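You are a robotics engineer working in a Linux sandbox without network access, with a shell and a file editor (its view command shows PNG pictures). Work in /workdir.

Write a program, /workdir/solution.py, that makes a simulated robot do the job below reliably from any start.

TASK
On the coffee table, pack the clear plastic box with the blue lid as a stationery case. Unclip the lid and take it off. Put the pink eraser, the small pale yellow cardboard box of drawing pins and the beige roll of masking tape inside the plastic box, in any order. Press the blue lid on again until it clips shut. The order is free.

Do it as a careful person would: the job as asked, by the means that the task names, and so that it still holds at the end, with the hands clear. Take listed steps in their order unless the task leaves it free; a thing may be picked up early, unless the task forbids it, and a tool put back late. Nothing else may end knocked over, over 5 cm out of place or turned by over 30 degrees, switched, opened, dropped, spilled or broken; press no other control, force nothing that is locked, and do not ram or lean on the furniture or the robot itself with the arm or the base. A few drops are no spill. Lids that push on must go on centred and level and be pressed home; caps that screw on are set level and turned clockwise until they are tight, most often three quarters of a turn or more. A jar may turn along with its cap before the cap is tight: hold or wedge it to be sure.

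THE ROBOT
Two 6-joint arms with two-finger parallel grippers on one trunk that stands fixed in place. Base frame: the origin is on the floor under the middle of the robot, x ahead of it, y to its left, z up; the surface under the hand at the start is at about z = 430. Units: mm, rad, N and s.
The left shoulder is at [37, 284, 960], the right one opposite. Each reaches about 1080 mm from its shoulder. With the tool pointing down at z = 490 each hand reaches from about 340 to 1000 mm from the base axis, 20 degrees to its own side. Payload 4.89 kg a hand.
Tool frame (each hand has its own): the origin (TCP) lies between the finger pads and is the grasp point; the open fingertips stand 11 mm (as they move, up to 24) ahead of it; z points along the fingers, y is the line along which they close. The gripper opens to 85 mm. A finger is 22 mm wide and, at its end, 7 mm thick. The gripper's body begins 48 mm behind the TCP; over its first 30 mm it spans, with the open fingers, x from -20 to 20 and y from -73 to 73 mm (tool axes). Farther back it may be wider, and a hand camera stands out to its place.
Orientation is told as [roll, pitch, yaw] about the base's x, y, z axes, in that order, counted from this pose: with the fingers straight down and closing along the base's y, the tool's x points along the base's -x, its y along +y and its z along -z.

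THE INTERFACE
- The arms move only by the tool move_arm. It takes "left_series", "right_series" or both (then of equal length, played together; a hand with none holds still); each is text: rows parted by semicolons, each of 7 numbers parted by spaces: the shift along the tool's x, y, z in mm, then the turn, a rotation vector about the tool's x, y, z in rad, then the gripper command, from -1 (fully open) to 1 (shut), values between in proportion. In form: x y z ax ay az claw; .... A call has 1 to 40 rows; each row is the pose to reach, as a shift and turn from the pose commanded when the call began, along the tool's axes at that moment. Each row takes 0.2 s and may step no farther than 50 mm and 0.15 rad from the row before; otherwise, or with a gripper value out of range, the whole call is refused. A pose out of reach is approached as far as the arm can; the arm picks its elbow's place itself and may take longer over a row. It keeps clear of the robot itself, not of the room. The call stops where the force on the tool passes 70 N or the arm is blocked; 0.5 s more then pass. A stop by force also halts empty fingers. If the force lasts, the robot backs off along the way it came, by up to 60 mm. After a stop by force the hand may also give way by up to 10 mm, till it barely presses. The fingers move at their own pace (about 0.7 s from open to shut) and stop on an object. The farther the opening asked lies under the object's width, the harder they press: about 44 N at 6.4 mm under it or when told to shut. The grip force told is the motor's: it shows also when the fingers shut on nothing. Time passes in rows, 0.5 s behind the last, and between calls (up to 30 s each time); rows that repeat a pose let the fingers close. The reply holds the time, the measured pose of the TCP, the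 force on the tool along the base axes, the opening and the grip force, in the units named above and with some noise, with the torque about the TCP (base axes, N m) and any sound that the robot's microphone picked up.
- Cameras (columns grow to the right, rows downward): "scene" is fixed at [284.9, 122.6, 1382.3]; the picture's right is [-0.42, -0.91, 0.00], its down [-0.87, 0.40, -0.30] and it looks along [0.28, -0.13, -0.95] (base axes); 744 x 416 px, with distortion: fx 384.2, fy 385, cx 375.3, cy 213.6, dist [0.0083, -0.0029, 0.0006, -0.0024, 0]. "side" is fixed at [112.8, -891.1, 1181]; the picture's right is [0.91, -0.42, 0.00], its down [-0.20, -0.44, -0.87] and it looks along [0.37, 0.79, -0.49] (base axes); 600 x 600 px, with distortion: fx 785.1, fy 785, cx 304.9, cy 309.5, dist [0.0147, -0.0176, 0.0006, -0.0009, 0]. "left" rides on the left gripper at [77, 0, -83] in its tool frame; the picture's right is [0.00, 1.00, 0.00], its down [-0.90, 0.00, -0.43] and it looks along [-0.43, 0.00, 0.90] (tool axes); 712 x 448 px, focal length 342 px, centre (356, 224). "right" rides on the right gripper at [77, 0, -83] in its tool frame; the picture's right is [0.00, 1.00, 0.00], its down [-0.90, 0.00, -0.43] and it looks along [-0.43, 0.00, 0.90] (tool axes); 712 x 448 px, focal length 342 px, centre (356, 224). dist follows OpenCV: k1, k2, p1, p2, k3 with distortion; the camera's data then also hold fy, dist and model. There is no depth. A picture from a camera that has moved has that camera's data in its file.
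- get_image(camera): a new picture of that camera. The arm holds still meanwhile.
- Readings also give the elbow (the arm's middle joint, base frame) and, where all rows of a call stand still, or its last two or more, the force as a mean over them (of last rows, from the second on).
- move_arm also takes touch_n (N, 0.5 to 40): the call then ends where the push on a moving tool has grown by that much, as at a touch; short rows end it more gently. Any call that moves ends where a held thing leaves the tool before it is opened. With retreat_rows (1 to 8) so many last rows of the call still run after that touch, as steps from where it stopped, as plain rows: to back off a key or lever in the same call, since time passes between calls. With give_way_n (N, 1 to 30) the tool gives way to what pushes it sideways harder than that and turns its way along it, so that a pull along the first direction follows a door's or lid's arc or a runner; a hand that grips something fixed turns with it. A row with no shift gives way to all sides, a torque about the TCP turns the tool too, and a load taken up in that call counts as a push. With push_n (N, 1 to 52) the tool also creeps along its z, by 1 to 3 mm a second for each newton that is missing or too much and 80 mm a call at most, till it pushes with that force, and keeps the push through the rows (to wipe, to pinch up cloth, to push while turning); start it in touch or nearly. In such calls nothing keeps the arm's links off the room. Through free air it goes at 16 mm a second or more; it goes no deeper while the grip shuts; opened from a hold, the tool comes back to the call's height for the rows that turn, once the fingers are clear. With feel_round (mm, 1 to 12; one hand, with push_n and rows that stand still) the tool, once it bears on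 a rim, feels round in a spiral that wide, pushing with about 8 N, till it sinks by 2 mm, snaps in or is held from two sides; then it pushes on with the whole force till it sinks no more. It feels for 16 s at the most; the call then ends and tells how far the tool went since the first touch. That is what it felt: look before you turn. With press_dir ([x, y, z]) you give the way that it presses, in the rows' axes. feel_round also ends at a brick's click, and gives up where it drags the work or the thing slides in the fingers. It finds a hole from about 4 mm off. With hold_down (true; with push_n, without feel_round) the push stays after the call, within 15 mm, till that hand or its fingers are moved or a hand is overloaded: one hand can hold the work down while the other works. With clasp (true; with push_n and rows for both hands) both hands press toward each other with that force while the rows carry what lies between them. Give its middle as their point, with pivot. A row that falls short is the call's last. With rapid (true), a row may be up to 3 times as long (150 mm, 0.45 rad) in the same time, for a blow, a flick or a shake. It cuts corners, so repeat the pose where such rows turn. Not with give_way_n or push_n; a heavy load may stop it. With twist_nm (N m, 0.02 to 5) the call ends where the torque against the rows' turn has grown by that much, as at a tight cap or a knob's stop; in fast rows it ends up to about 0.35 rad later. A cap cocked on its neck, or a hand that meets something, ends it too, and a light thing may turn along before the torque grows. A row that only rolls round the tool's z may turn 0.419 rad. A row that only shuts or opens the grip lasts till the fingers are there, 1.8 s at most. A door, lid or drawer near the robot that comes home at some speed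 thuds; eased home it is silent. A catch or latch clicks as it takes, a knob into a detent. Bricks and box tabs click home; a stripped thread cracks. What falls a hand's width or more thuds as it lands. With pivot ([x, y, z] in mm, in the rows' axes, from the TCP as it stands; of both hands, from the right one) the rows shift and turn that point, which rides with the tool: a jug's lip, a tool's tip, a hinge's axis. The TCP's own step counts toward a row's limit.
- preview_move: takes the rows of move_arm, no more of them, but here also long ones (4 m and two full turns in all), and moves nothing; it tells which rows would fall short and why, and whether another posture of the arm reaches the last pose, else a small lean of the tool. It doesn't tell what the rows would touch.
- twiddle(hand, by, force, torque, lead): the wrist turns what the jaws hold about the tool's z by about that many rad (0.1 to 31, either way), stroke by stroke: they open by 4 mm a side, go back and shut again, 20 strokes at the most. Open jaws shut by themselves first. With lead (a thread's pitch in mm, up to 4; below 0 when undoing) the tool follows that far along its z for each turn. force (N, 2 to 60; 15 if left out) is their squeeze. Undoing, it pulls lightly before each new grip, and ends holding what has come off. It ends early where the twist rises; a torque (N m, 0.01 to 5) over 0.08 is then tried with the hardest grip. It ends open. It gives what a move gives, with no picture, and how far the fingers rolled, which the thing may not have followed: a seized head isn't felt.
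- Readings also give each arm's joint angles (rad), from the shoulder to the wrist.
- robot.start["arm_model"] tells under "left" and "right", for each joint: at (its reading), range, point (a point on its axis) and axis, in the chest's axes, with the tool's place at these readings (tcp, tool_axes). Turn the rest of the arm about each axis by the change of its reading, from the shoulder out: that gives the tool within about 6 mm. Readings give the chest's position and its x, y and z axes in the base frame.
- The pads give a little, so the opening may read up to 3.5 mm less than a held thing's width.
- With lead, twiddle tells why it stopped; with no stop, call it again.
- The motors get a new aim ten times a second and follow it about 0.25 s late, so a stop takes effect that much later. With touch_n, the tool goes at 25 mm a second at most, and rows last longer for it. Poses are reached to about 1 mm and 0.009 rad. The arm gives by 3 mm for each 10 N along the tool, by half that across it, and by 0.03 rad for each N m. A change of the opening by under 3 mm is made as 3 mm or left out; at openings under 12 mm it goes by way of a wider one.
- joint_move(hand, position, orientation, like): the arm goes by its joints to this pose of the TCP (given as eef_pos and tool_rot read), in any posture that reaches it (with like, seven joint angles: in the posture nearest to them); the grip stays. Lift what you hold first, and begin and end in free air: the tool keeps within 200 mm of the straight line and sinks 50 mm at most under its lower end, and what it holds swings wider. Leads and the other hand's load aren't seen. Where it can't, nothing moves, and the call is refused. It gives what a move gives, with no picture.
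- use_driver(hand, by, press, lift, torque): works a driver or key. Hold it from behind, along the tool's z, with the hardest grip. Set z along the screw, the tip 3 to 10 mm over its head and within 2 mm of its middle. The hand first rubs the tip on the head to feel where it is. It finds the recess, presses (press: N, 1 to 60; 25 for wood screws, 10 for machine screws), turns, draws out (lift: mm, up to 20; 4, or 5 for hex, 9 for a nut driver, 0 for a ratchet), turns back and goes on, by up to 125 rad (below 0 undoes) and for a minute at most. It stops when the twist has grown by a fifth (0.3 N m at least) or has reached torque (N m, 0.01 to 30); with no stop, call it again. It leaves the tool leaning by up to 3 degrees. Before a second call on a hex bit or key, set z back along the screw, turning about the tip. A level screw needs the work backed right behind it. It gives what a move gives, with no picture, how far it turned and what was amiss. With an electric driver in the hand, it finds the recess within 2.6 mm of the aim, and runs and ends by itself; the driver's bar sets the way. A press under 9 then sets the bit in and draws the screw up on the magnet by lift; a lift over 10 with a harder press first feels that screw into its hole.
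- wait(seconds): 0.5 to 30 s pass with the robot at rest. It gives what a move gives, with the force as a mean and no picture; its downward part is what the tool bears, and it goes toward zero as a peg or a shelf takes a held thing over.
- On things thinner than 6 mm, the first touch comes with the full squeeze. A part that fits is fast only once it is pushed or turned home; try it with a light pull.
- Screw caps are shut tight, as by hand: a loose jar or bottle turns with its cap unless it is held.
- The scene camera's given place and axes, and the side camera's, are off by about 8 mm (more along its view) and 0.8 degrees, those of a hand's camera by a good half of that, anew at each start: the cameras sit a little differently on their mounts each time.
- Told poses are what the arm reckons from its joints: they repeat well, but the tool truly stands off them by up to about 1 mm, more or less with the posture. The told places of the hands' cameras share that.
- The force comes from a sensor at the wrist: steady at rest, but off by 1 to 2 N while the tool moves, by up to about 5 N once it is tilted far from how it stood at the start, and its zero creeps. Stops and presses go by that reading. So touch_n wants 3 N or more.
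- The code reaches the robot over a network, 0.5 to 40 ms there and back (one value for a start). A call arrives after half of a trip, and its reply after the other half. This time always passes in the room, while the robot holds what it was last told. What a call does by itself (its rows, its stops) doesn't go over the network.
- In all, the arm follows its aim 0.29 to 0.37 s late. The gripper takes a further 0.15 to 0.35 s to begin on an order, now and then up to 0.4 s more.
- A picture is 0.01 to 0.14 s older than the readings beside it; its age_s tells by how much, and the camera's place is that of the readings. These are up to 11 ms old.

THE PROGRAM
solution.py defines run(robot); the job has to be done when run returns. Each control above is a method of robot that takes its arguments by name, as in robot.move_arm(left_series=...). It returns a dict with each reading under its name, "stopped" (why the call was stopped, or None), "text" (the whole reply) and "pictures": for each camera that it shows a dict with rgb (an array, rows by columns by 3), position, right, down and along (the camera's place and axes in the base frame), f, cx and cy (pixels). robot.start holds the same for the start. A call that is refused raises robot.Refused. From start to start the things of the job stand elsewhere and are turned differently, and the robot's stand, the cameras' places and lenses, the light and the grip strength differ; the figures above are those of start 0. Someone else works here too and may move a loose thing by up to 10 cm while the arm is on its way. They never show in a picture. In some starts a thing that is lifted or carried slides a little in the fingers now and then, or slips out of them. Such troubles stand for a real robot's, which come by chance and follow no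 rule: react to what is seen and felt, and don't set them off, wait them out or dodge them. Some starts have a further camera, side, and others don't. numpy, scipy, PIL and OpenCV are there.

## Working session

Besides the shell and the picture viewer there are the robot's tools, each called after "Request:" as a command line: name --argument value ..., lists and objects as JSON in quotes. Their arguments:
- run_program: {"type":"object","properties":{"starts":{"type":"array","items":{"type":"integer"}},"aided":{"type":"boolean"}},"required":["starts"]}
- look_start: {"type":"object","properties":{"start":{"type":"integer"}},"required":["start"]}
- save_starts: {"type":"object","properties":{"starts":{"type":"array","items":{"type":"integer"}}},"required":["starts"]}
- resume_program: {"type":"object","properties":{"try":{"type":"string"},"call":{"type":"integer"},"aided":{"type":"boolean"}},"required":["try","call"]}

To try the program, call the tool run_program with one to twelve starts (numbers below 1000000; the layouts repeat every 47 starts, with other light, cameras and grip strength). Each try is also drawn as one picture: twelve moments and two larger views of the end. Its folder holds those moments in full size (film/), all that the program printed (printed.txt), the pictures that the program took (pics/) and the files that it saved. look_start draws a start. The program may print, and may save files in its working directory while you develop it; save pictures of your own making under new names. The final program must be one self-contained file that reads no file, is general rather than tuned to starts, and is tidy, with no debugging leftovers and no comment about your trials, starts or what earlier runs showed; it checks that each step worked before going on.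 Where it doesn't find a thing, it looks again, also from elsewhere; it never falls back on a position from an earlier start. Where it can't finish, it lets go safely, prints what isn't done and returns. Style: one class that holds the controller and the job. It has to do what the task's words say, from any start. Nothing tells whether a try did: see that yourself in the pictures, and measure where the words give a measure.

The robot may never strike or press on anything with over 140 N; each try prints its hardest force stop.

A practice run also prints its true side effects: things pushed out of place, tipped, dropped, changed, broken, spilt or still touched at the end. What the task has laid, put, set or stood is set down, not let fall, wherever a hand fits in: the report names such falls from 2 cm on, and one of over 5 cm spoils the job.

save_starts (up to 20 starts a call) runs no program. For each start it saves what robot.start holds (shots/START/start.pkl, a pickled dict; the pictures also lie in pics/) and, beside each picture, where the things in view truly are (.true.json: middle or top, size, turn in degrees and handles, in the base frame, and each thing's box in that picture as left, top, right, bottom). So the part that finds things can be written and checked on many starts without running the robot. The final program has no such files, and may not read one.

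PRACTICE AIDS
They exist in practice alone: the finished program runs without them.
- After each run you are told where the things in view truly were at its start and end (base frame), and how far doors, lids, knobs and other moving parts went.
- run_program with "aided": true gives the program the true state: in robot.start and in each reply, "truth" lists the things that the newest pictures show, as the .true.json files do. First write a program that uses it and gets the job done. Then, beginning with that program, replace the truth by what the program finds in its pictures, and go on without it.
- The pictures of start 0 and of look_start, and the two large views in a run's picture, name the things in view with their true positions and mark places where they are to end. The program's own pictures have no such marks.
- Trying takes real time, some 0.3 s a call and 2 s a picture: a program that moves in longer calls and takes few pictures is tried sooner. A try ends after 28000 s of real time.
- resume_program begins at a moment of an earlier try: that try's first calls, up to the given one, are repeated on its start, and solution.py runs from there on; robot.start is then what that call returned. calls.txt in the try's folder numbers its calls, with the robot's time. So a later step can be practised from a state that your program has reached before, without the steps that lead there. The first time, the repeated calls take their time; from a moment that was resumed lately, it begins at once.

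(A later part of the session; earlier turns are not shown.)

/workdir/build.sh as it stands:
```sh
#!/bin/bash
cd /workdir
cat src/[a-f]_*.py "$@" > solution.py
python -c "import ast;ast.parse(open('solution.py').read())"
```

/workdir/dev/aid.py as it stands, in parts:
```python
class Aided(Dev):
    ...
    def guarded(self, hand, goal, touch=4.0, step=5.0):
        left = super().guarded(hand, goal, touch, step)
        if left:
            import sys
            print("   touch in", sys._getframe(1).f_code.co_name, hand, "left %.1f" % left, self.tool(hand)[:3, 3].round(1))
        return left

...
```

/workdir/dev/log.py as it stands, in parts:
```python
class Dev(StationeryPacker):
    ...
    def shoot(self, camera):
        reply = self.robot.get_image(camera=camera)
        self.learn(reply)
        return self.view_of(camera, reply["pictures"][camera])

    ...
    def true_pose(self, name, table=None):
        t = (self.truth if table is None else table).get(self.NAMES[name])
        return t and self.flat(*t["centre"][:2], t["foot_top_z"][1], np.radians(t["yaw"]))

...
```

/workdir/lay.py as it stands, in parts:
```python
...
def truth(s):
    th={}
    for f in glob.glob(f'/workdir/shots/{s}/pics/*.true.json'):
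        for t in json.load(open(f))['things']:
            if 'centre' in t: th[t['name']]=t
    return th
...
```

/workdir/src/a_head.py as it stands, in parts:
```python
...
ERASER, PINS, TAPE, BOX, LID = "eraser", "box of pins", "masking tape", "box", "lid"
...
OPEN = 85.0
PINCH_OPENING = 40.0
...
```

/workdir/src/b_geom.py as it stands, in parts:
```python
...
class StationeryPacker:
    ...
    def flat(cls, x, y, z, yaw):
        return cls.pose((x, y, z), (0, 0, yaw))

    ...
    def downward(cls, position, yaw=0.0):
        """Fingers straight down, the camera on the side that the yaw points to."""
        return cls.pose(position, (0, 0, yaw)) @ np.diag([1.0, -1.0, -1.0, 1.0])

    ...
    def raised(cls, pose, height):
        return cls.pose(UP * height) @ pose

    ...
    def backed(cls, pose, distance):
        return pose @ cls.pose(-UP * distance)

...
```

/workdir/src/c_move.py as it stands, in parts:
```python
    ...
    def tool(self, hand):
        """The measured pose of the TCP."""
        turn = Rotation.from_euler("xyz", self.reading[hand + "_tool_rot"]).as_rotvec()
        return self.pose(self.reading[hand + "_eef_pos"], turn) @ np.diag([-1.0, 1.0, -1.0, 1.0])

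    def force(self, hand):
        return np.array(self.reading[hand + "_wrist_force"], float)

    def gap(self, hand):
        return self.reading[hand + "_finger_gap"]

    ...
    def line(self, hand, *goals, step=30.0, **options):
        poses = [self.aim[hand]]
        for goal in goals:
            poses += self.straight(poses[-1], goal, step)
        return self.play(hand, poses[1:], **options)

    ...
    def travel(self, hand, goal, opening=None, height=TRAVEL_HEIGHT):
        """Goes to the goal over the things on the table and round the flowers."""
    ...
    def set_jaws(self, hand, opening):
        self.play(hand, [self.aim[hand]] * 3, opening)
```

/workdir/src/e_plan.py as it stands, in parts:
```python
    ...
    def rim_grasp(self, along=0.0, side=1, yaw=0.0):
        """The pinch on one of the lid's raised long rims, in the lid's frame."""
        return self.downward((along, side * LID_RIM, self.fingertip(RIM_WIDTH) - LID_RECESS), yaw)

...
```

Request:
run_program --starts '[0,7,3,12]' --aided true

```text
start 0: the program ran to its end; ended at 355 s after 226 calls; force stops 0; side effects: none; picture: runs/018_start0/film.png
truly, at the start (base frame, mm): food box middle [644.0, -63.0, 460.0], turned -135.0 degrees; pink eraser middle [790.0, -119.0, 435.0], turned 116.0 degrees; drawing pin box middle [564.0, 16.0, 440.0], turned -146.0 degrees; masking tape roll middle [477.0, 157.0, 439.0], turned -19.0 degrees; tied bunch of tulips middle [940.0, -319.0, 678.0], turned -135.0 degrees; frosted candle glass middle [866.0, -365.0, 472.0], turned -135.0 degrees; glass jar with ribbon middle [940.0, -319.0, 521.0], turned -160.0 degrees; lid middle [644.0, -63.0, 489.0], turned -135.0 degrees; hearth-side leaf support middle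 [734.0, -214.0, 395.0], slid to 0.0 (shut 0.0, open 150.0); round silver tray middle [975.0, -326.0, 441.0], turned -135.0 degrees; hearth-side table leaf middle [629.0, -319.0, 298.0], turned to -0.0 degrees (shut 0.0, open 90.0); marble coaster middle [1053.0, -283.0, 462.0], turned -103.0 degrees
truly, at the end (base frame, mm): food box middle [641.0, -65.0, 460.0], turned -135.0 degrees; pink eraser middle [674.0, -30.0, 439.0], turned -45.0 degrees; food box top [641.0, -65.0, 434.0], turned -135.0 degrees; drawing pin box middle [651.0, -55.0, 444.0], turned 135.0 degrees; masking tape roll middle [609.0, -95.0, 443.0], turned -52.0 degrees
truly, parts that move: hearth-side leaf support slides from 0 (shut) to 150 (open) mm: 0 at the start, 0 to 0 on the way, 0 at the end; hearth-side table leaf turns from 0 (shut) to 90 (open) degrees: -0 at the start, -0 to -0 on the way, -0 at the end
t80 grip right box gap 77.9 43.2
   touch in pinch_lid left left 3.5 [595.9 -49.7 516.5]
t94 grip left lid gap 12.2 44.0
   t97.0 heard: pop
   lid in hand: expected [630.2 149.6 534.8] true [630.0, 150.0, 526.0] [517.0, 535.0] 1
t131 grip left masking tape gap 52.1 20.9
   touch in put_in left left 1.9 [634.4 -71.9 459.3]
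t155 after masking tape box [642. -64.] y45 | lid (143 160) y-90 t0 z440-457 | mask (-44 1) y-97 t0 z434-452 | eras (66 -144) y71 t0 z430-441 | box  (1 112) y169 t0 z430-450
Trying again: the fingers missed the eraser.
Trying again: the eraser has moved.
t183 grip right eraser gap 19.4 8.6
t208 grip right eraser gap 19.4 8.8
t223 after eraser box [641. -66.] y45 | lid (145 161) y-90 t0 z440-457 | mask (-43 2) y-97 t0 z434-452 | eras (49 2) y-90 t0 z434-445 | box  (4 112) y169 t0 z430-450
t232 grip right box of pins gap 39.5 11.2
   touch in put_in right left 4.6 [647.6 -51.2 469.6]
t246 after box of pins box [641. -65.] y45 | lid (144 160) y-90 t0 z440-457 | mask (-44 1) y-97 t0 z434-452 | eras (48 1) y-90 t0 z434-445 | box  (14 -0) y90 t0 z434-454
   touch in pinch_lid left left 3.4 [600.7 119.6 475.2]
Trying again: the fingers missed the lid.
   touch in pinch_lid left left 3.1 [602.  122.3 475.1]
Trying again: the fingers missed the lid.
   touch in pinch_lid left left 3.2 [604.1 124.4 475.2]
Trying again: the fingers missed the lid.
   touch in pinch_lid left left 3.5 [606.6 126.4 475.5]
Trying again: the fingers missed the lid.
   touch in pinch_lid left left 3.4 [608.2 126.8 475.3]
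Trying again: the fingers missed the lid.
   touch in pinch_lid left left 3.4 [621.7 139.2 475.3]
Trying again: the fingers missed the lid.
Giving up: the fingers missed the lid. Not done: clip the lid on, put the box back.
t355 end box [641. -65.] y45 | lid (173 158) y-91 t0 z440-457 | mask (-44 1) y-97 t0 z434-452 | eras (48 1) y-90 t0 z434-445 | box  (14 -0) y90 t0 z434-454

start 7: the program ran to its end; ended at 319 s after 205 calls; force stops 0; side effects: none; picture: runs/018_start7/film.png
truly, at the start (base frame, mm): food box middle [706.0, -71.0, 460.0], turned -135.0 degrees; pink eraser middle [858.0, -116.0, 435.0], turned 97.0 degrees; drawing pin box middle [482.0, 1.0, 440.0], turned 109.0 degrees; masking tape roll middle [750.0, 148.0, 439.0], turned 53.0 degrees; lid middle [706.0, -71.0, 489.0], turned -135.0 degrees; tied bunch of tulips middle [1002.0, -327.0, 678.0], turned -135.0 degrees; frosted candle glass middle [928.0, -373.0, 472.0], turned -135.0 degrees; glass jar with ribbon middle [1002.0, -327.0, 521.0], turned -160.0 degrees; hearth-side table leaf middle [699.0, -319.0, 298.0], turned to -0.0 degrees (shut 0.0, open 90.0)
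truly, at the end (base frame, mm): food box middle [704.0, -79.0, 460.0], turned -138.0 degrees; pink eraser middle [740.0, -46.0, 439.0], turned 132.0 degrees; food box top [704.0, -79.0, 434.0], turned -138.0 degrees; drawing pin box middle [714.0, -68.0, 444.0], turned 132.0 degrees; masking tape roll middle [671.0, -108.0, 443.0], turned 19.0 degrees
truly, parts that move: hearth-side table leaf turns from 0 (shut) to 90 (open) degrees: -0 at the start, -0 to -0 on the way, -0 at the end; sofa-side table leaf turns from 0 (shut) to 90 (open) degrees: -0 at the start, -0 to -0 on the way, -0 at the end
t82 grip right box gap 77.9 42.8
   touch in pinch_lid left left 4.0 [657.9 -58.6 517. ]
t95 grip left lid gap 12.0 42.7
   t98.5 heard: pop
   lid in hand: expected [635.6  55.6 534.6] true [636.0, 56.0, 525.0] [516.0, 535.0] 0
   t107.7 stopped in row 13 (left hand): the held thing left the tool; the commanded pose is now the measured one
   touch in set_down left left 0.8 [587.9  69.4 489.3]
Trying again: something lies where the lid was to be set down.
t132 grip left masking tape gap 51.7 20.6
t155 after masking tape box [702. -75.] y45 | lid (47 139) y-180 t0 z440-457 | mask (-44 0) y-24 t0 z434-452 | eras (81 -139) y52 t0 z430-441 | box  (-102 209) y64 t0 z430-450
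t170 grip right eraser gap 19.1 7.6
   touch in put_in right left 1.6 [729.9 -47.6 463.4]
t183 after eraser box [702. -75.] y45 | lid (47 139) y-180 t0 z440-457 | mask (-44 0) y-24 t0 z434-452 | eras (49 0) y90 t0 z434-445 | box  (-102 209) y64 t0 z430-450
t198 grip left box of pins gap 39.7 7.3
   touch in put_in left left 4.8 [713.3 -63.7 468. ]
t211 after box of pins box [701. -76.] y45 | lid (48 139) y-180 t0 z440-457 | mask (-44 0) y-23 t0 z434-452 | eras (48 0) y90 t0 z434-445 | box  (14 0) y90 t0 z434-454
   touch in pinch_lid left left 3.8 [605.8  86.  475.7]
Trying again: the fingers missed the lid.
   touch in pinch_lid left left 3.8 [620.1  72.5 475.8]
Trying again: the fingers missed the lid.
   touch in pinch_lid left left 3.9 [624.7  68.3 475.8]
Trying again: the fingers missed the lid.
   touch in pinch_lid left left 3.7 [638.4  55.  475.7]
Trying again: the fingers missed the lid.
   touch in pinch_lid left left 3.8 [642.1  49.4 475.7]
Trying again: the fingers missed the lid.
   touch in pinch_lid left left 4.0 [644.9  48.7 475.9]
Trying again: the fingers missed the lid.
Giving up: the fingers missed the lid. Not done: clip the lid on, put the box back.
t318 end box [702. -77.] y43 | lid (46 88) y-180 t0 z440-457 | mask (-43 -0) y-23 t0 z434-452 | eras (49 0) y90 t0 z434-445 | box  (15 1) y90 t0 z434-454

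start 3: the program ran to its end; ended at 312 s after 202 calls; force stops 0; side effects: none; picture: runs/018_start3/film.png
truly, at the start (base frame, mm): food box middle [806.0, -82.0, 460.0], turned -135.0 degrees; pink eraser middle [646.0, -153.0, 435.0], turned 128.0 degrees; drawing pin box middle [707.0, -249.0, 440.0], turned 97.0 degrees; masking tape roll middle [681.0, 173.0, 439.0], turned -45.0 degrees; lid middle [806.0, -82.0, 489.0], turned -135.0 degrees
truly, at the end (base frame, mm): food box middle [802.0, -86.0, 460.0], turned -135.0 degrees; pink eraser middle [839.0, -52.0, 439.0], turned 135.0 degrees; food box top [802.0, -86.0, 434.0], turned -135.0 degrees; drawing pin box middle [813.0, -75.0, 444.0], turned 134.0 degrees; masking tape roll middle [771.0, -116.0, 443.0], turned -135.0 degrees
truly, parts that move: hearth-side table leaf turns from 0 (shut) to 90 (open) degrees: -0 at the start, -0 to -0 on the way, -0 at the end
t83 grip right box gap 78.0 37.3
   touch in pinch_lid left left 3.5 [758.4 -68.5 516.5]
t97 grip left lid gap 11.9 36.7
   t100.0 heard: pop
   lid in hand: expected [636.3   3.3 533.3] true [636.0, 3.0, 525.0] [516.0, 534.0] 0
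t139 grip right masking tape gap 52.1 16.7
   touch in put_in right left 0.7 [795.9 -90.8 458.1]
t163 after masking tape box [804. -84.] y45 | lid (-57 180) y-180 t0 z440-457 | mask (-43 1) y-180 t0 z434-452 | eras (-161 63) y83 t0 z430-441 | box  (-185 -48) y52 t0 z430-450
t171 grip right eraser gap 19.7 5.8
   touch in put_in right left 3.4 [832.4 -56.9 465.1]
t184 after eraser box [804. -84.] y45 | lid (-57 180) y-180 t0 z440-457 | mask (-43 1) y-180 t0 z434-452 | eras (49 -1) y90 t0 z434-445 | box  (-185 -48) y52 t0 z430-450
t192 grip right box of pins gap 39.7 6.2
   touch in put_in right left 4.8 [814.1 -74.6 468.1]
t205 after box of pins box [802. -86.] y45 | lid (-54 180) y-180 t0 z440-457 | mask (-43 1) y-180 t0 z434-452 | eras (50 -2) y90 t0 z434-445 | box  (16 -0) y89 t0 z434-454
   touch in pinch_lid right left 3.4 [605.7  33.3 475.4]
Trying again: the fingers missed the lid.
   touch in pinch_lid right left 3.4 [609.1  30.5 475.3]
Trying again: the fingers missed the lid.
   touch in pinch_lid right left 3.5 [615.9  24.6 475.4]
Trying again: the fingers missed the lid.
   touch in pinch_lid right left 3.5 [623.9  17.3 475.4]
Trying again: the fingers missed the lid.
   touch in pinch_lid right left 3.4 [628.4  12.8 475.3]
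   t283.3 stopped in row 3 (right hand): the held thing left the tool; the commanded pose is now the measured one
Trying again: the fingers missed the lid.
   touch in pinch_lid right left 3.5 [631.   12.2 475.5]
Trying again: the fingers missed the lid.
Giving up: the fingers missed the lid. Not done: clip the lid on, put the box back.
t312 end box [802. -86.] y45 | lid (-50 148) y-178 t0 z440-457 | mask (-43 1) y-180 t0 z434-452 | eras (50 -2) y90 t0 z434-445 | box  (16 -0) y89 t0 z434-454

start 12: the program ran to its end; ended at 306 s after 194 calls; force stops 0; side effects: none; picture: runs/018_start12/film.png
truly, at the start (base frame, mm): food box middle [588.0, 136.0, 460.0], turned -135.0 degrees; pink eraser middle [696.0, 59.0, 435.0], turned 21.0 degrees; drawing pin box middle [498.0, 31.0, 440.0], turned -136.0 degrees; masking tape roll middle [474.0, 304.0, 439.0], turned -135.0 degrees; lid middle [588.0, 136.0, 489.0], turned -135.0 degrees; tied bunch of tulips middle [884.0, -120.0, 678.0], turned -135.0 degrees; frosted candle glass middle [810.0, -166.0, 472.0], turned -135.0 degrees; glass jar with ribbon middle [884.0, -120.0, 521.0], turned -160.0 degrees
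truly, at the end (base frame, mm): food box middle [589.0, 120.0, 460.0], turned -135.0 degrees; pink eraser middle [623.0, 154.0, 439.0], turned -45.0 degrees; drawing pin box middle [600.0, 130.0, 444.0], turned 135.0 degrees; masking tape roll middle [558.0, 90.0, 443.0], turned 166.0 degrees; lid middle [589.0, 120.0, 489.0], turned -135.0 degrees
truly, parts that move: hearth-side table leaf turns from 0 (shut) to 90 (open) degrees: -0 at the start, -0 to -0 on the way, -0 at the end; sofa-side table leaf turns from 0 (shut) to 90 (open) degrees: -0 at the start, -0 to -0 on the way, -0 at the end
   touch in pinch_lid left left 3.7 [558.4 166.1 516.6]
t78 grip left lid gap 12.0 40.6
t104 grip right box gap 78.4 40.6
   touch in pinch_lid left left 3.5 [561.7 131.6 516.5]
t117 grip left lid gap 12.0 40.8
   t119.9 heard: pop
   lid in hand: expected [412.1 176.5 534.3] true [411.0, 177.0, 525.0] [517.0, 534.0] 0
t154 grip left masking tape gap 52.0 19.7
   touch in put_in left left 1.4 [600.2 109.5 458.7]
t177 after masking tape box [607. 116.] y45 | lid (-95 182) y-90 t0 z440-457 | mask (-43 1) y121 t0 z434-452 | eras (23 -103) y-24 t0 z430-441 | box  (-137 17) y179 t0 z430-450
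t186 grip left eraser gap 19.6 7.3
   touch in put_in left left 0.7 [637.4 139.4 464.2]
t200 after eraser box [607. 116.] y45 | lid (-95 182) y-90 t0 z440-457 | mask (-43 1) y121 t0 z434-452 | eras (48 0) y-90 t0 z434-445 | box  (-137 17) y179 t0 z430-450
Trying again: the box of pins has moved.
Trying again: the box of pins has moved.
t217 grip right box of pins gap 39.6 7.4
   touch in put_in right left 3.9 [617.  126.6 467.3]
t231 after box of pins box [605. 114.] y45 | lid (-93 182) y-90 t0 z440-457 | mask (-43 1) y122 t0 z434-452 | eras (49 -1) y-90 t0 z434-445 | box  (15 -1) y90 t0 z434-454
   touch in pinch_lid left left 3.2 [380.5 146.7 475.2]
t246 grip left lid gap 12.0 41.1
   lid in hand: expected [674.2  49.2 530.3] true [674.0, 49.0, 523.0] [511.0, 535.0] 3
t269 laid box [605. 108.] y45 | lid (-1 1) y-180 t0 z482-499 | mask (-42 1) y121 t0 z434-452 | eras (48 0) y-90 t0 z434-445 | box  (15 -1) y90 t0 z434-454
   touch in press_lid left left 5.5 [604.7 108.1 519.3]
   t281.9 heard: snap
   touch in pinch_lid left left 3.7 [574.1 138.5 516.6]
t296 grip left lid gap 12.0 41.1
t306 end box [605. 108.] y45 | lid (0 -0) y-180 t0 z481-498 | mask (-43 1) y121 t0 z434-452 | eras (48 0) y-90 t0 z434-445 | box  (15 -1) y90 t0 z434-454
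```

```bash
cd /workdir && cat dev/e9.py dev/e8.py; grep -n "def pinch" -A22 dev/base.py; cat runs/014_start0/printed.txt | head -40
```

```text
def H(p, R=np.eye(3)):
    T = np.eye(4); T[:3, :3] = R; T[:3, 3] = p; return T
def RX(a): return Rot.from_euler('x', a, degrees=True).as_matrix()
def RY(a): return Rot.from_euler('y', a, degrees=True).as_matrix()
def RZ(a): return Rot.from_euler('z', a, degrees=True).as_matrix()
def W(T): return (T[:3, 3], T[:3, :3])
def run(robot):
    b = B(robot)
    q, R = b.unclip(); c, u, v = b.box(); h = 'left'
    print(b.state('right'))
    def lidpose():
        l = b.truth['lid']; return H((l['centre'][0], l['centre'][1], 0), RZ(l['yaw'] + 180))
    def boxpose():
        l = b.truth['food box']; return H((l['centre'][0], l['centre'][1], 498), RZ(l['yaw'] + 180))
    offs = ((0, 0, 0), (3, 0, 0), (-3, 0, 0), (0, 0, 2), (2, -2.5, -2), (-2, 2.5, 0))
    over = 21.2
    for k, (du, dv, dy) in enumerate(offs):
        L = lidpose(); L[2, 3] = b.pose(h)[0][2] - over
        G = np.linalg.inv(L) @ H(*b.pose(h))
        X = boxpose() @ H((du, dv, 0), RZ(dy))
        def end(off, hh): return W(X @ H((83 + off, 0, -27 + hh), RY(6)) @ H((-83, 0, 27)) @ G)
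        def at(off, hh, t): return W(X @ H((-3, 47 + off, -17 + hh), RX(-t)) @ H((0, -47, 17)) @ G)
        b.go(h, end(4, 40), end(4, 40), step=8, say=False)
        r = b.go(h, end(4, 14), step=2, touch_n=4, say=False)
        print('== off', du, dv, dy, 'dz %.1f' % (b.pose(h)[0][2] - end(4, 14)[0][2]), bool(r['stopped']), b.last['left_wrist_force'], '\n   ', b.state('right'))
        b.go(h, end(-5.5, 14), end(-5.5, 14), end(-3, 14), step=2, say=False)
        print('   slid', b.last['left_wrist_force'], b.state('right'))
        b.go(h, at(4.5, 14, 12), step=2, turn=0.04, say=False)
        print('   both', b.last['left_wrist_force'], b.state('right'))
        r = b.go(h, at(4.5, 4, 12), step=2, touch_n=4, say=False)
        print('   down', bool(r['stopped']), b.last['left_wrist_force'], b.state('right'))
        b.go(h, at(-4, 4, 12), step=2, say=False)
        print('   slid', b.last['left_wrist_force'], b.state('right'))
        r = b.go(h, at(-4, 3, 0), step=2, turn=0.04, say=False)
        print('   level', bool(r['stopped']), b.last['left_wrist_force'], b.last['left_wrist_torque'], b.state('right'))
        b.grip(h, 26, say=False); b.go(h, (b.pose(h)[0] + Z * 40, None), say=False); b.sync(h)
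        print('   free', b.state('right'))
        l = b.truth['lid']
        if l['tilt'] > 3: print('tilted'); return
        if k == len(offs) - 1: break
        a = np.radians(l['yaw'] + 180); u = np.array([np.cos(a), np.sin(a), 0]); v = np.cross(Z, u)
        q = np.array(l['centre']) + v * 42.8 - u * 0; q[2] = 516; S = frame(-Z, u)
        b.go(h, (q + Z * 12, S), say=False); r = b.go(h, (q, S), step=1, touch_n=3, say=False); print('   pinch z', b.pose(h)[0][2], b.last['left_wrist_force'], r['stopped']); b.grip(h, 0, say=False)
        over = b.pose(h)[0][2] - 499.3; print('   shut z', b.pose(h)[0][2], b.last['left_wrist_force'])
        b.go(h, (q + Z * 45, S), step=8, say=False); print('   up', b.last['left_finger_gap'], b.state('right'))
    c, u, v = b.box(); S = frame(-Z, u)
    b.go(h, (c + Z * 560, S, 1), (c + Z * 560, S), (c + Z * 560, S), (c + Z * 525, S), say=False)
    log = []
    for z in np.arange(520, 485, -1.5):
        b.go(h, (c + Z * z, S), step=1, say=False); log.append((b.last['left_eef_pos'][2], b.last['left_wrist_force'][2]))
        if b.heard() or b.last['stopped']: break
    print('PRESS', log, b.heard())
    b.go(h, (c + Z * 600, S)); print(b.state('right'))
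def H(p, R=np.eye(3)):
    T = np.eye(4); T[:3, :3] = R; T[:3, 3] = p; return T
def RX(a): return Rot.from_euler('x', a, degrees=True).as_matrix()
def RZ(a): return Rot.from_euler('z', a, degrees=True).as_matrix()
def W(T): return (T[:3, 3], T[:3, :3])
def run(robot):
    b = B(robot)
    q, R = b.unclip(); c, u, v = b.box(); h = 'left'
    print(b.state('right'))
    def lidpose():
        l = b.truth['lid']; return H((l['centre'][0], l['centre'][1], 0), RZ(l['yaw'] + 180))
    def boxpose():
        l = b.truth['food box']; return H((l['centre'][0], l['centre'][1], 498), RZ(l['yaw'] + 180))
    for du, dv, dy, th in ((0, 0, 0, 12), (1.5, 0, 0, 12), (-3, 0, 0, 12), (0, 0, 2, 12), (2.5, 0, 0, 25), (0, 0, 0, 12)):
        L = lidpose(); L[2, 3] = b.pose(h)[0][2] - 21.2
        G = np.linalg.inv(L) @ H(*b.pose(h))
        X = boxpose() @ H((du, dv, 0), RZ(dy))
        def at(off, hh, t): return W(X @ H((0, 47 + off, -17 + hh), RX(-t)) @ H((0, -47, 17)) @ G)
        b.go(h, at(4, 25, th), at(4, 25, th), step=8, say=False)
        r = b.go(h, at(4, 4, th), step=2, touch_n=3, say=False)
        print('== off', du, dv, dy, th, 'dz %.1f' % (b.pose(h)[0][2] - at(4, 4, th)[0][2]), bool(r['stopped']), b.last['left_wrist_force'], '\n   ', b.state('right'))
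        b.go(h, at(-3, 4, th), step=2, say=False)
        print('   slid', b.last['left_wrist_force'], b.state('right'))
        r = b.go(h, at(-3, 3, 0), step=2, turn=0.04, touch_n=3, say=False)
        print('   level', bool(r['stopped']), b.last['left_wrist_force'], b.last['left_wrist_torque'], b.state('right'))
        b.grip(h, 26, say=False); b.go(h, (b.pose(h)[0] + Z * 40, None), say=False); b.sync(h)
        print('   free', b.state('right'))
        if 'first' in locals() and (du, dv, dy) == (0, 0, 0): break
        first = 1
        l = b.truth['lid']
        if l['tilt'] > 3: print('tilted'); break
        a = np.radians(l['yaw'] + 180); u = np.array([np.cos(a), np.sin(a), 0]); v = np.cross(Z, u)
        q = np.array(l['centre']) + v * 42.8 - u * 0; q[2] = 520.5; S = frame(-Z, u)
        b.go(h, (q + Z * 25, S), say=False); b.go(h, (q, S), step=2, touch_n=4, say=False); b.grip(h, 0, say=False)
        b.go(h, (q + Z * 40, S), step=8, say=False); print('   up', b.last['left_finger_gap'], b.state('right'))
    c, u, v = b.box(); S = frame(-Z, u)
    b.go(h, (c + Z * 560, S, 1), (c + Z * 560, S), (c + Z * 560, S), (c + Z * 525, S), say=False)
    log = []
    for z in np.arange(520, 485, -1.5):
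        b.go(h, (c + Z * z, S), step=1, say=False); log.append((b.last['left_eef_pos'][2], b.last['left_wrist_force'][2]))
        if b.heard() or b.last['stopped']: break
    print('PRESS', log, b.heard())
    b.go(h, (c + Z * 600, S)); print(b.state('right'))
Traceback (most recent call last):
  File "solution.py", line 898, in run
    job.run()
    ~~~~~~~^^
  File "solution.py", line 794, in run
    self.survey()
    ~~~~~~~~~~~^^
  File "solution.py", line 442, in survey
    views.append(self.shoot("scene"))
                 ~~~~~~~~~~^^^^^^^^^
  File "solution.py", line 339, in shoot
    return self.view_of(camera, self.reading["pictures"][camera])
           ~~~~~~~~~~~~^^^^^^^^^^^^^^^^^^^^^^^^^^^^^^^^^^^^^^^^^^
  File "solution.py", line 831, in view_of
    place=dict(self.place), packed=list(self.packed), clipped=self.clipped, mount=dict(self.mount), time=self.reading["time"]))
                                                                                                         ~~~~~~~~~~~~^^^^^^^^
KeyError: 'time'
```

View /workdir/runs/018_start7/film.png

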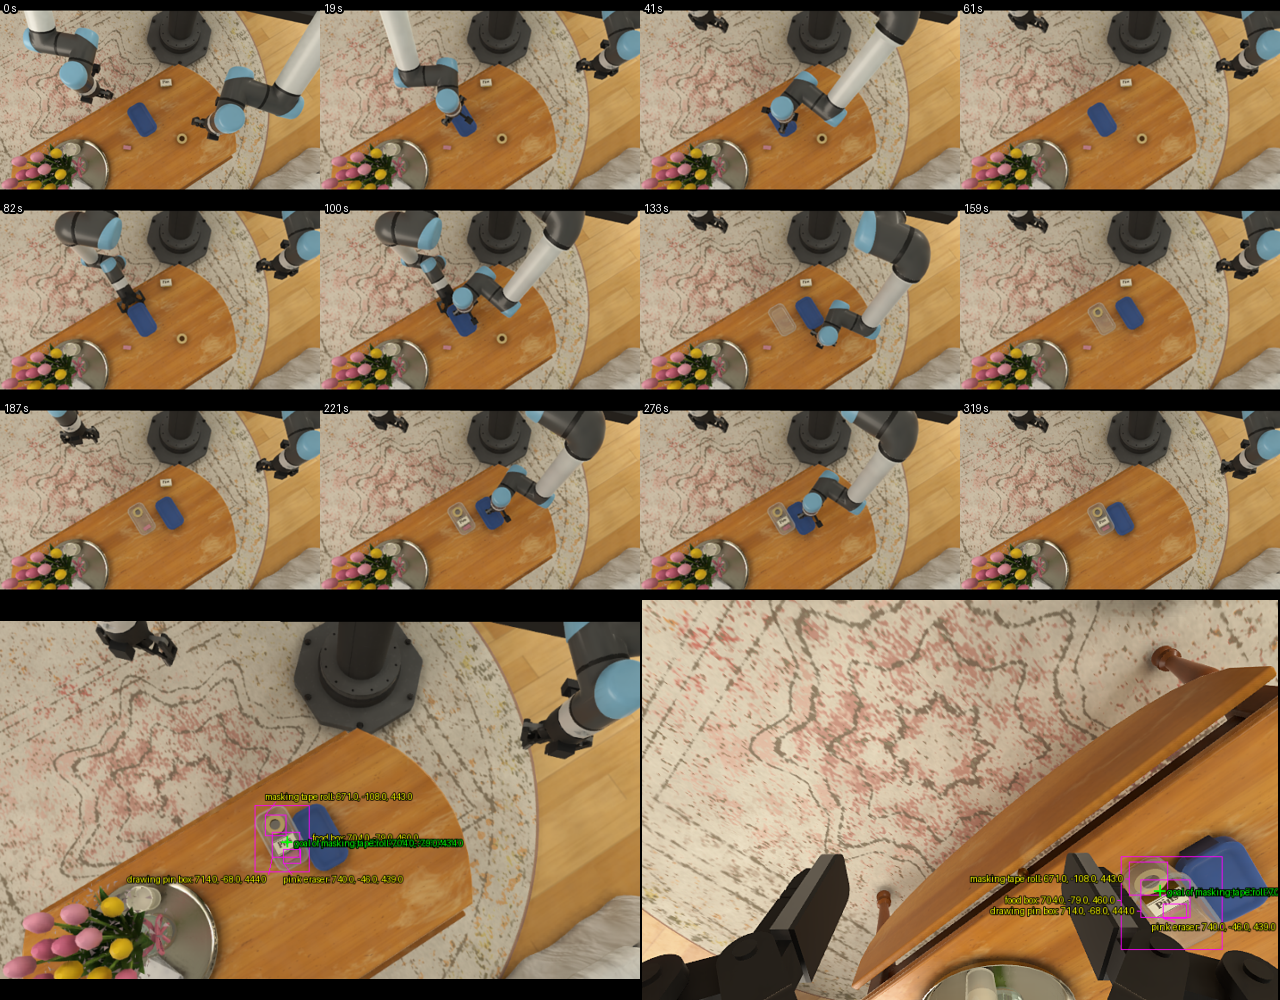

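```bash
cd /workdir && cat dev/e10.py; for d in runs/013_start0 runs/013_start3 runs/012_start3; do echo $d; cut -c1-220 $d/printed.txt | head -40; done; grep -n "" runs/018_start7/calls.txt | sed -n 125,150p
```

```text
def run(robot):
    b = B(robot)
    q, R = b.unclip(); c, u, v = b.box(); h = 'left'
    # straight back on
    b.go(h, (q + Z * 3, R), step=3, touch_n=4, say=False); b.grip(h, 26, say=False); b.go(h, (b.pose(h)[0] + Z * 20, None), say=False); b.sync(h)
    for k in range(18):
        print(k, b.state('right'))
        l = b.truth['lid']
        if l['tilt'] > 3 or l['centre'][2] != 491: print('tilted'); return
        a = np.radians(l['yaw'] + 180); u = np.array([np.cos(a), np.sin(a), 0]); v = np.cross(Z, u)
        dv = (0, 0, 0, 3, -3, 0)[k % 6]; shut = (0, 9, 0, 0, 0, 0)[k % 6]; extra = (0, 0, 2, 0, 0, -2.0)[k % 6]
        q = np.array(l['centre']) + v * (42.8 + dv); q[2] = 516; S = frame(-Z, u)
        b.go(h, (q + Z * 12, S), say=False); r = b.go(h, (q, S), step=1, touch_n=3, say=False); z0 = b.pose(h)[0][2]
        if extra: b.go(h, (b.pose(h)[0] - Z * extra, S), say=False)
        b.grip(h, shut, say=False); p = b.pose(h)[0]; L = b.last
        print('   dv', dv, 'shut', shut, 'extra', extra, 'touch', z0, 'shut z', p[2], L['left_wrist_force'], L['left_wrist_torque'], L['left_finger_gap'], L['left_gripper_force'])
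        gaps = []
        for dz in (2, 5):
            b.go(h, (p + Z * dz, S), step=2, say=False); gaps.append(b.last['left_finger_gap'])
        print('   up', gaps, b.last['left_gripper_force'], b.state('right'))
        b.go(h, (p + Z * 1.5, S), step=2, say=False)
        b.grip(h, 26, say=False); b.go(h, (p + Z * 20, None), say=False); b.sync(h)
runs/013_start0
t11.5 r [ 602.9 -104.5  456.9] F [-2.8 -1.5  0.5] T [ 0.07 -0.23 -0.13] gap 77.9 gf 43.4 err [ 0.  -0.4 -0.1] rot 0.002  
PULL [-2.2, -6.4, -10.0, -11.9, 0.8] ['heard: pop'] 43.7 12.2
0 lid [644.0, -63.0, 491.0] y-135 t0 z[482.0, 499.0] | box [644.0, -62.0, 460.0] y-135 t0
   dv 0 shut 0 extra 0 touch 519.0 shut z 519.5 [-0.1, -0.1, 2.1] [-0.04, -0.04, 0.01] 12.2 43.8
   up [12.2, 12.2] 44.2 lid [644.0, -63.0, 495.0] y-135 t0 z[486.0, 504.0] | box [644.0, -63.0, 460.0] y-135 t0
1 lid [644.0, -63.0, 491.0] y-135 t0 z[482.0, 499.0] | box [644.0, -63.0, 460.0] y-135 t0
   dv 0 shut 9 extra 0 touch 519.1 shut z 519.6 [-0.6, -1.3, 2.6] [0.0, 0.01, -0.01] 12.2 17.3
   up [12.2, 12.2] 17.1 lid [645.0, -62.0, 495.0] y-135 t0 z[486.0, 504.0] | box [645.0, -63.0, 460.0] y-135 t0
2 lid [645.0, -62.0, 491.0] y-135 t0 z[482.0, 499.0] | box [645.0, -63.0, 460.0] y-135 t0
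   dv 0 shut 0 extra 2 touch 518.9 shut z 519.3 [-0.4, 0.2, 6.3] [-0.03, -0.04, 0.01] 12.2 43.8
   up [12.2, 12.2] 44.1 lid [645.0, -63.0, 495.0] y-135 t0 z[486.0, 504.0] | box [645.0, -63.0, 460.0] y-135 t0
3 lid [645.0, -63.0, 491.0] y-135 t0 z[482.0, 499.0] | box [645.0, -63.0, 460.0] y-135 t0
   dv 3 shut 0 extra 0 touch 519.0 shut z 519.4 [0.1, -0.1, 1.3] [0.04, 0.02, 0.0] 12.2 43.8
   up [12.2, 12.2] 43.7 lid [643.0, -61.0, 496.0] y-135 t1 z[486.0, 505.0] | box [643.0, -61.0, 460.0] y-135 t0
4 lid [643.0, -61.0, 491.0] y-135 t0 z[482.0, 499.0] | box [643.0, -61.0, 460.0] y-135 t0
   dv -3 shut 0 extra 0 touch 518.9 shut z 519.4 [-0.1, -0.1, 2.1] [0.0, -0.05, 0.0] 12.2 44.0
   up [12.2, 12.2] 44.0 lid [645.0, -63.0, 495.0] y-135 t0 z[486.0, 503.0] | box [646.0, -63.0, 460.0] y-135 t0
5 lid [646.0, -63.0, 491.0] y-135 t0 z[482.0, 499.0] | box [646.0, -63.0, 460.0] y-135 t0
   dv 0 shut 0 extra -2.0 touch 518.9 shut z 522.7 [-0.3, 0.1, 5.0] [0.01, 0.09, -0.01] 0.0 34.0
   up [0.0, 0.0] 35.6 lid [646.0, -64.0, 491.0] y-135 t0 z[482.0, 499.0] | box [647.0, -64.0, 460.0] y-135 t0
6 lid [646.0, -64.0, 491.0] y-135 t0 z[482.0, 499.0] | box [647.0, -64.0, 460.0] y-135 t0
   dv 0 shut 0 extra 0 touch 518.8 shut z 519.6 [0.4, -0.1, 2.7] [-0.05, 0.02, 0.01] 12.2 43.6
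   up [12.2, 12.2] 44.2 lid [646.0, -64.0, 495.0] y-135 t1 z[485.0, 504.0] | box [646.0, -64.0, 460.0] y-135 t0
7 lid [647.0, -64.0, 491.0] y-135 t0 z[482.0, 499.0] | box [646.0, -64.0, 460.0] y-135 t0
   dv 0 shut 9 extra 0 touch 518.9 shut z 519.6 [-0.3, -0.1, 2.9] [0.01, -0.05, 0.01] 12.2 17.7
   up [12.2, 12.2] 17.0 lid [646.0, -64.0, 495.0] y-135 t0 z[486.0, 505.0] | box [647.0, -64.0, 460.0] y-135 t0
8 lid [647.0, -65.0, 491.0] y-135 t0 z[482.0, 499.0] | box [647.0, -64.0, 460.0] y-135 t0
   dv 0 shut 0 extra 2 touch 518.7 shut z 519.2 [-0.1, -0.2, 5.7] [-0.01, -0.05, 0.0] 12.2 43.9
   up [12.2, 12.2] 43.2 lid [648.0, -65.0, 495.0] y-135 t0 z[486.0, 503.0] | box [648.0, -66.0, 460.0] y-135 t0
9 lid [648.0, -66.0, 491.0] y-135 t0 z[482.0, 499.0] | box [648.0, -66.0, 460.0] y-135 t0
   dv 3 shut 0 extra 0 touch 518.8 shut z 519.6 [0.1, 0.0, 2.6] [-0.05, -0.04, -0.01] 12.2 44.0
   up [12.2, 12.2] 43.2 lid [646.0, -64.0, 495.0] y-135 t0 z[487.0, 503.0] | box [646.0, -64.0, 460.0] y-135 t0
10 lid [646.0, -64.0, 491.0] y-135 t0 z[482.0, 499.0] | box [646.0, -64.0, 460.0] y-135 t0
   dv -3 shut 0 extra 0 touch 518.8 shut z 519.3 [-0.2, 0.3, 1.7] [-0.04, -0.03, 0.02] 12.2 44.3
   up [12.2, 12.2] 44.1 lid [648.0, -67.0, 495.0] y-135 t0 z[487.0, 503.0] | box [648.0, -66.0, 460.0] y-135 t0
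11 lid [649.0, -67.0, 491.0] y-135 t0 z[482.0, 499.0] | box [648.0, -66.0, 460.0] y-135 t0
   dv 0 shut 0 extra -2.0 touch 519.0 shut z 522.6 [-0.5, 0.2, 4.8] [0.0, 0.03, -0.02] 0.0 34.0
   up [0.0, 0.0] 35.4 lid [649.0, -67.0, 491.0] y-135 t0 z[482.0, 499.0] | box [649.0, -67.0, 460.0] y-135 t0
12 lid [649.0, -67.0, 491.0] y-135 t0 z[482.0, 499.0] | box [649.0, -67.0, 460.0] y-135 t0
   dv 0 shut 0 extra 0 touch 518.9 shut z 519.4 [0.2, -0.2, 2.1] [-0.02, -0.03, -0.01] 12.2 43.6
runs/013_start3
t12.1 r [ 764.6 -123.   456.8] F [ 1.6 -0.3 -2.6] T [ 0.14 -0.25  0.1 ] gap 78.0 gf 36.9 err [-0.3  0.1 -0.2] rot 0.002  
PULL [-3.2, -5.7, -8.8, -0.4] ['heard: pop'] 37.0 11.9
0 lid [806.0, -82.0, 491.0] y-135 t0 z[482.0, 499.0] | box [806.0, -82.0, 460.0] y-135 t0
   dv 0 shut 0 extra 0 touch 518.9 shut z 519.6 [-0.4, 0.3, 2.9] [-0.08, -0.03, 0.01] 11.9 36.7
   up [11.9, 11.9] 36.4 lid [805.0, -82.0, 495.0] y-135 t1 z[486.0, 504.0] | box [806.0, -82.0, 460.0] y-135 t0
1 lid [806.0, -82.0, 491.0] y-135 t0 z[482.0, 499.0] | box [806.0, -82.0, 460.0] y-135 t0
   dv 0 shut 9 extra 0 touch 519.0 shut z 519.5 [0.5, 0.0, 2.7] [-0.03, -0.01, 0.01] 11.9 17.9
   up [11.9, 11.9] 17.0 lid [806.0, -82.0, 495.0] y-135 t0 z[487.0, 504.0] | box [806.0, -82.0, 460.0] y-135 t0
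2 lid [806.0, -82.0, 491.0] y-135 t0 z[482.0, 499.0] | box [806.0, -82.0, 460.0] y-135 t0
   dv 0 shut 0 extra 2 touch 519.1 shut z 519.7 [-0.6, 0.5, 5.9] [-0.06, -0.2, 0.02] 11.9 36.7
   up [11.9, 11.9] 36.8 lid [806.0, -83.0, 495.0] y-135 t0 z[486.0, 504.0] | box [806.0, -83.0, 460.0] y-135 t0
3 lid [806.0, -83.0, 491.0] y-135 t0 z[482.0, 499.0] | box [806.0, -83.0, 460.0] y-135 t0
   dv 3 shut 0 extra 0 touch 518.9 shut z 519.7 [0.8, -0.3, 2.7] [-0.11, -0.02, 0.0] 11.9 36.6
   up [11.9, 11.9] 37.0 lid [804.0, -81.0, 495.0] y-135 t0 z[486.0, 504.0] | box [804.0, -81.0, 460.0] y-135 t0
4 lid [804.0, -81.0, 491.0] y-135 t0 z[482.0, 499.0] | box [804.0, -81.0, 460.0] y-135 t0
   dv -3 shut 0 extra 0 touch 519.1 shut z 519.5 [0.1, 0.8, 1.9] [-0.15, -0.01, 0.02] 11.9 36.7
   up [11.9, 11.9] 36.5 lid [806.0, -84.0, 495.0] y-135 t0 z[487.0, 504.0] | box [806.0, -84.0, 460.0] y-135 t0
5 lid [807.0, -84.0, 491.0] y-135 t0 z[482.0, 499.0] | box [806.0, -84.0, 460.0] y-135 t0
   dv 0 shut 0 extra -2.0 touch 519.0 shut z 521.0 [0.0, -0.1, 0.8] [0.03, 0.01, 0.01] 11.9 36.7
   up [11.9, 11.9] 36.8 lid [807.0, -84.0, 496.0] y-135 t0 z[487.0, 504.0] | box [807.0, -84.0, 460.0] y-135 t0
6 lid [807.0, -84.0, 491.0] y-135 t0 z[482.0, 499.0] | box [807.0, -84.0, 460.0] y-135 t0
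   dv 0 shut 0 extra 0 touch 519.1 shut z 519.6 [0.3, 0.2, 2.5] [-0.05, 0.02, 0.02] 11.9 36.9
   up [11.9, 11.9] 36.7 lid [807.0, -84.0, 495.0] y-135 t0 z[487.0, 504.0] | box [807.0, -84.0, 460.0] y-135 t0
7 lid [807.0, -84.0, 491.0] y-135 t0 z[482.0, 499.0] | box [807.0, -84.0, 460.0] y-135 t0
   dv 0 shut 9 extra 0 touch 519.1 shut z 519.6 [0.3, -0.2, 2.4] [0.04, 0.02, 0.03] 11.9 17.0
   up [11.9, 11.9] 17.1 lid [808.0, -84.0, 495.0] y-135 t0 z[486.0, 503.0] | box [807.0, -84.0, 460.0] y-135 t0
8 lid [808.0, -84.0, 491.0] y-135 t0 z[482.0, 499.0] | box [807.0, -84.0, 460.0] y-135 t0
   dv 0 shut 0 extra 2 touch 519.0 shut z 519.3 [0.4, -0.1, 6.3] [-0.19, 0.14, 0.02] 11.9 36.8
   up [11.9, 11.9] 37.0 lid [808.0, -84.0, 495.0] y-135 t0 z[486.0, 504.0] | box [808.0, -84.0, 460.0] y-135 t0
9 lid [808.0, -84.0, 491.0] y-135 t0 z[482.0, 499.0] | box [808.0, -84.0, 460.0] y-135 t0
   dv 3 shut 0 extra 0 touch 519.1 shut z 519.8 [0.3, 0.1, 3.1] [-0.05, 0.03, 0.01] 11.9 36.7
   up [11.9, 11.9] 36.9 lid [806.0, -82.0, 496.0] y-135 t2 z[486.0, 507.0] | box [806.0, -83.0, 460.0] y-135 t0
10 lid [806.0, -82.0, 491.0] y-135 t0 z[482.0, 499.0] | box [806.0, -83.0, 460.0] y-135 t0
   dv -3 shut 0 extra 0 touch 519.2 shut z 519.7 [0.5, 0.1, 1.9] [-0.03, 0.06, 0.01] 11.9 36.4
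   up [11.9, 11.9] 36.9 lid [808.0, -84.0, 496.0] y-135 t1 z[487.0, 505.0] | box [808.0, -84.0, 460.0] y-135 t0
11 lid [808.0, -84.0, 491.0] y-135 t0 z[482.0, 499.0] | box [808.0, -84.0, 460.0] y-135 t0
   dv 0 shut 0 extra -2.0 touch 519.1 shut z 521.0 [0.4, -0.2, 0.6] [0.02, 0.09, 0.01] 11.9 36.7
   up [11.9, 11.9] 36.9 lid [808.0, -83.0, 495.0] y-135 t0 z[487.0, 504.0] | box [808.0, -84.0, 460.0] y-135 t0
12 lid [808.0, -83.0, 491.0] y-135 t0 z[482.0, 499.0] | box [808.0, -84.0, 460.0] y-135 t0
   dv 0 shut 0 extra 0 touch 519.2 shut z 519.7 [-0.2, 0.4, 2.4] [-0.08, 0.02, 0.02] 11.9 36.2
runs/012_start3
t12.0 r [ 764.6 -123.3  457.5] F [ 1.4 -0.1  0.4] T [ 0.16 -0.21  0.14] gap 78.0 gf 36.9 err [-0.3 -0.2  0.5] rot 0.004  
PULL [-4.1, -5.7, -0.3] ['heard: pop'] 37.0 11.9
lid [806.0, -82.0, 530.0] y-135 t0 z[521.0, 538.0] | box [806.0, -82.0, 460.0] y-135 t0
== off 0 0 0 dz 0.4 False [0.2, 0.6, 0.4] 
    lid [811.0, -78.0, 512.0] y-135 t6 z[495.0, 529.0] | box [806.0, -82.0, 460.0] y-135 t0
   slid [0.3, 0.6, -0.1] lid [806.0, -83.0, 512.0] y-135 t6 z[494.0, 529.0] | box [804.0, -85.0, 460.0] y-135 t0
   both [-0.2, 0.4, -1.0] lid [799.0, -79.0, 513.0] y-135 t12 z[495.0, 532.0] | box [804.0, -85.0, 460.0] y-135 t0
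   down False [-0.2, 0.7, -0.6] lid [799.0, -79.0, 503.0] y-135 t12 z[485.0, 521.0] | box [804.0, -85.0, 460.0] y-135 t0
   slid [-0.7, 0.7, -1.2] lid [805.0, -85.0, 503.0] y-135 t12 z[484.0, 522.0] | box [807.0, -86.0, 460.0] y-135 t0
   level False [0.1, 0.4, -0.4] [-0.06, 0.04, 0.02] lid [807.0, -87.0, 493.0] y-135 t1 z[483.0, 502.0] | box [807.0, -87.0, 460.0] y-135 t0
   free lid [807.0, -87.0, 491.0] y-135 t0 z[482.0, 499.0] | box [807.0, -87.0, 460.0] y-135 t0
   pinch z 519.3 [0.0, 0.3, 0.8] stopped in row 11 (left hand): the force on the tool changed by as much as was asked; the commanded pose now lies on the row's line, as far along as the tool got
   shut z 520.0 [-0.2, 0.5, 2.8]
   up 11.9 lid [806.0, -87.0, 532.0] y-135 t0 z[523.0, 540.0] | box [807.0, -87.0, 460.0] y-135 t0
== off 3 0 0 dz -0.9 False [0.1, 0.4, 0.3] 
    lid [814.0, -81.0, 511.0] y-135 t6 z[493.0, 529.0] | box [807.0, -87.0, 460.0] y-135 t0
   slid [0.7, 0.6, 0.5] lid [809.0, -86.0, 512.0] y-135 t6 z[494.0, 529.0] | box [806.0, -88.0, 460.0] y-135 t0
   both [-0.2, 0.3, -1.0] lid [802.0, -82.0, 513.0] y-135 t12 z[495.0, 531.0] | box [806.0, -88.0, 460.0] y-135 t0
   down False [0.1, 0.8, -1.1] lid [802.0, -83.0, 503.0] y-135 t12 z[485.0, 521.0] | box [806.0, -88.0, 460.0] y-135 t0
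   slid [-0.5, 0.6, -0.6] lid [808.0, -88.0, 503.0] y-135 t12 z[485.0, 521.0] | box [809.0, -90.0, 460.0] y-135 t0
   level False [0.3, 0.6, 0.0] [-0.09, 0.07, 0.02] lid [810.0, -91.0, 492.0] y-135 t0 z[483.0, 500.0] | box [810.0, -90.0, 460.0] y-135 t0
   free lid [810.0, -90.0, 491.0] y-135 t0 z[482.0, 499.0] | box [810.0, -90.0, 460.0] y-135 t0
   pinch z 519.0 [0.1, 0.3, 1.2] stopped in row 12 (left hand): the force on the tool changed by as much as was asked; the commanded pose now lies on the row's line, as far along as the tool got
   shut z 519.8 [-0.2, 0.6, 2.2]
   up 11.9 lid [810.0, -90.0, 532.0] y-135 t0 z[523.0, 540.0] | box [810.0, -90.0, 460.0] y-135 t0
== off -3 0 0 dz 0.1 False [0.4, 0.0, 0.4] 
    lid [812.0, -87.0, 512.0] y-134 t6 z[495.0, 529.0] | box [810.0, -90.0, 460.0] y-135 t0
   slid [0.4, 0.8, 0.2] lid [807.0, -92.0, 512.0] y-134 t6 z[494.0, 529.0] | box [806.0, -95.0, 460.0] y-134 t0
   both [0.0, 0.6, -0.8] lid [800.0, -89.0, 513.0] y-134 t12 z[495.0, 532.0] | box [806.0, -95.0, 460.0] y-134 t0
   down False [-0.1, 0.9, -0.7] lid [800.0, -89.0, 503.0] y-134 t12 z[485.0, 521.0] | box [806.0, -95.0, 460.0] y-134 t0
   slid [-0.2, 1.1, -0.9] lid [807.0, -95.0, 502.0] y-134 t12 z[484.0, 521.0] | box [808.0, -97.0, 460.0] y-134 t0
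   level False [-0.1, 0.5, -0.2] [-0.05, 0.01, 0.0] lid [809.0, -97.0, 493.0] y-134 t0 z[484.0, 501.0] | box [809.0, -97.0, 460.0] y-134 t0
   free lid [809.0, -97.0, 491.0] y-134 t0 z[482.0, 499.0] | box [809.0, -97.0, 460.0] y-134 t0
   pinch z 519.1 [0.6, 0.6, 0.9] stopped in row 12 (left hand): the force on the tool changed by as much as was asked; the commanded pose now lies on the row's line, as far along as the tool got
   shut z 519.9 [0.2, 0.2, 1.9]
   up 11.9 lid [808.0, -97.0, 532.0] y-134 t0 z[524.0, 540.0] | box [809.0, -97.0, 460.0] y-134 t0
== off 0 0 2 dz 0.1 False [0.4, 0.2, 0.5] 
    lid [813.0, -92.0, 512.0] y-132 t6 z[495.0, 529.0] | box [809.0, -97.0, 460.0] y-134 t0
   slid [0.2, 0.9, 0.2] lid [808.0, -97.0, 512.0] y-132 t6 z[495.0, 529.0] | box [806.0, -100.0, 460.0] y-133 t0
   both [0.1, 0.5, -0.7] lid [801.0, -94.0, 513.0] y-132 t12 z[494.0, 531.0] | box [806.0, -100.0, 460.0] y-133 t0
125:125 210.8 s get_image
126:126 212.2 s move_arm
127:127 212.3 s get_image
128:128 215.9 s move_arm
129:129 216.0 s get_image
130:130 217.2 s move_arm
131:131 217.3 s get_image
132:132 218.5 s move_arm
133:133 221.1 s move_arm
134:134 221.9 s move_arm
135:135 223.8 s move_arm
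136:136 225.8 s move_arm
137:137 227.5 s move_arm
138:138 229.3 s move_arm
139:139 231.2 s move_arm
140:140 231.2 s get_image
141:141 232.5 s move_arm
142:142 232.5 s get_image
143:143 233.8 s move_arm
144:144 233.8 s get_image
145:145 235.1 s move_arm
146:146 237.6 s move_arm
147:147 238.5 s move_arm
148:148 240.3 s move_arm
149:149 242.1 s move_arm
150:150 243.8 s move_arm
```

```bash
cd /workdir && cat > dev/x1.py <<'E'


class X(Aided):
    def lid(self, cam="scene"):
        self.shoot(cam)
        t = self.truth["lid"]
        return "c%s y%d t%d z%s" % (t["centre"], t["yaw"], t["tilt"], t["foot_top_z"])

def run(robot):
    j = X(robot)
    j.clipped = False
    j.shoot("scene"); j.lost = set()
    j.place[BOX] = j.true_pose(BOX) @ j.flat(0, 0, 0, np.pi); j.packed = [TAPE, PINS, ERASER]
    h = "left"
    home = j.true_pose(LID) @ j.flat(0, 0, 0, np.pi)
    j.travel("right", j.downward((0,0,0), np.pi/4) @ np.eye(4), OPEN) if 0 else None
    for dv, back, steps in ((0, 1.4, (30, 22, 16, 0)), (0, 2.4, (0,)), (-3, 1.4, (0,)), (3, 1.4, (0,)), (0, 0.4, (0,)), (0, 1.9, (16, 0)), (-3, 2.2, (0,)), (0, -1, (0,))):
        j.lid()
        lid = j.true_pose(LID) @ j.flat(0, 0, 0, np.pi)
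        lid[2, 3] = 457
        if np.linalg.norm(lid[:2, 3] - j.place[BOX][:2, 3]) < 105: print("too near"); break
        grasp = j.rim_grasp()
        pose = lid @ j.pose((0, dv, 0)) @ grasp
        j.travel(h, j.backed(pose, 30), PINCH_OPENING, height=520)
        j.line(h, j.backed(pose, 9.0), step=12.0)
        j.guarded(h, j.backed(pose, -5.0), touch=3.0, step=1.5)
        print("== dv", dv, "back", back, "touch", j.tool(h)[2, 3], j.force(h), j.lid("left"))
        j.line(h, j.backed(j.tool(h), back), step=2.0)
        print("   backed", j.tool(h)[2, 3], j.force(h))
        for o in steps:
            j.set_jaws(h, o)
            print("   open", o, "gap", j.gap(h), "z", j.tool(h)[2, 3], j.force(h), j.lid("left"))
        z = j.aim[h]
        j.line(h, j.raised(z, 8), step=2)
        print("   up gap", j.gap(h), j.lid("left"))
        if j.gap(h) > 9:
            now = j.true_pose(LID) @ j.flat(0, 0, 0, np.pi); now[2,3] = 457
            z = j.pose(np.append(home[:2, 3] - now[:2, 3], 0)) @ z
            j.line(h, j.raised(z, 8), j.raised(z, 1.0), step=3)
        j.set_jaws(h, 26)
        j.line(h, j.raised(z, 30), step=10)
E
./build.sh dev/log.py dev/aid.py dev/x1.py
```

```text
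(no output)
```

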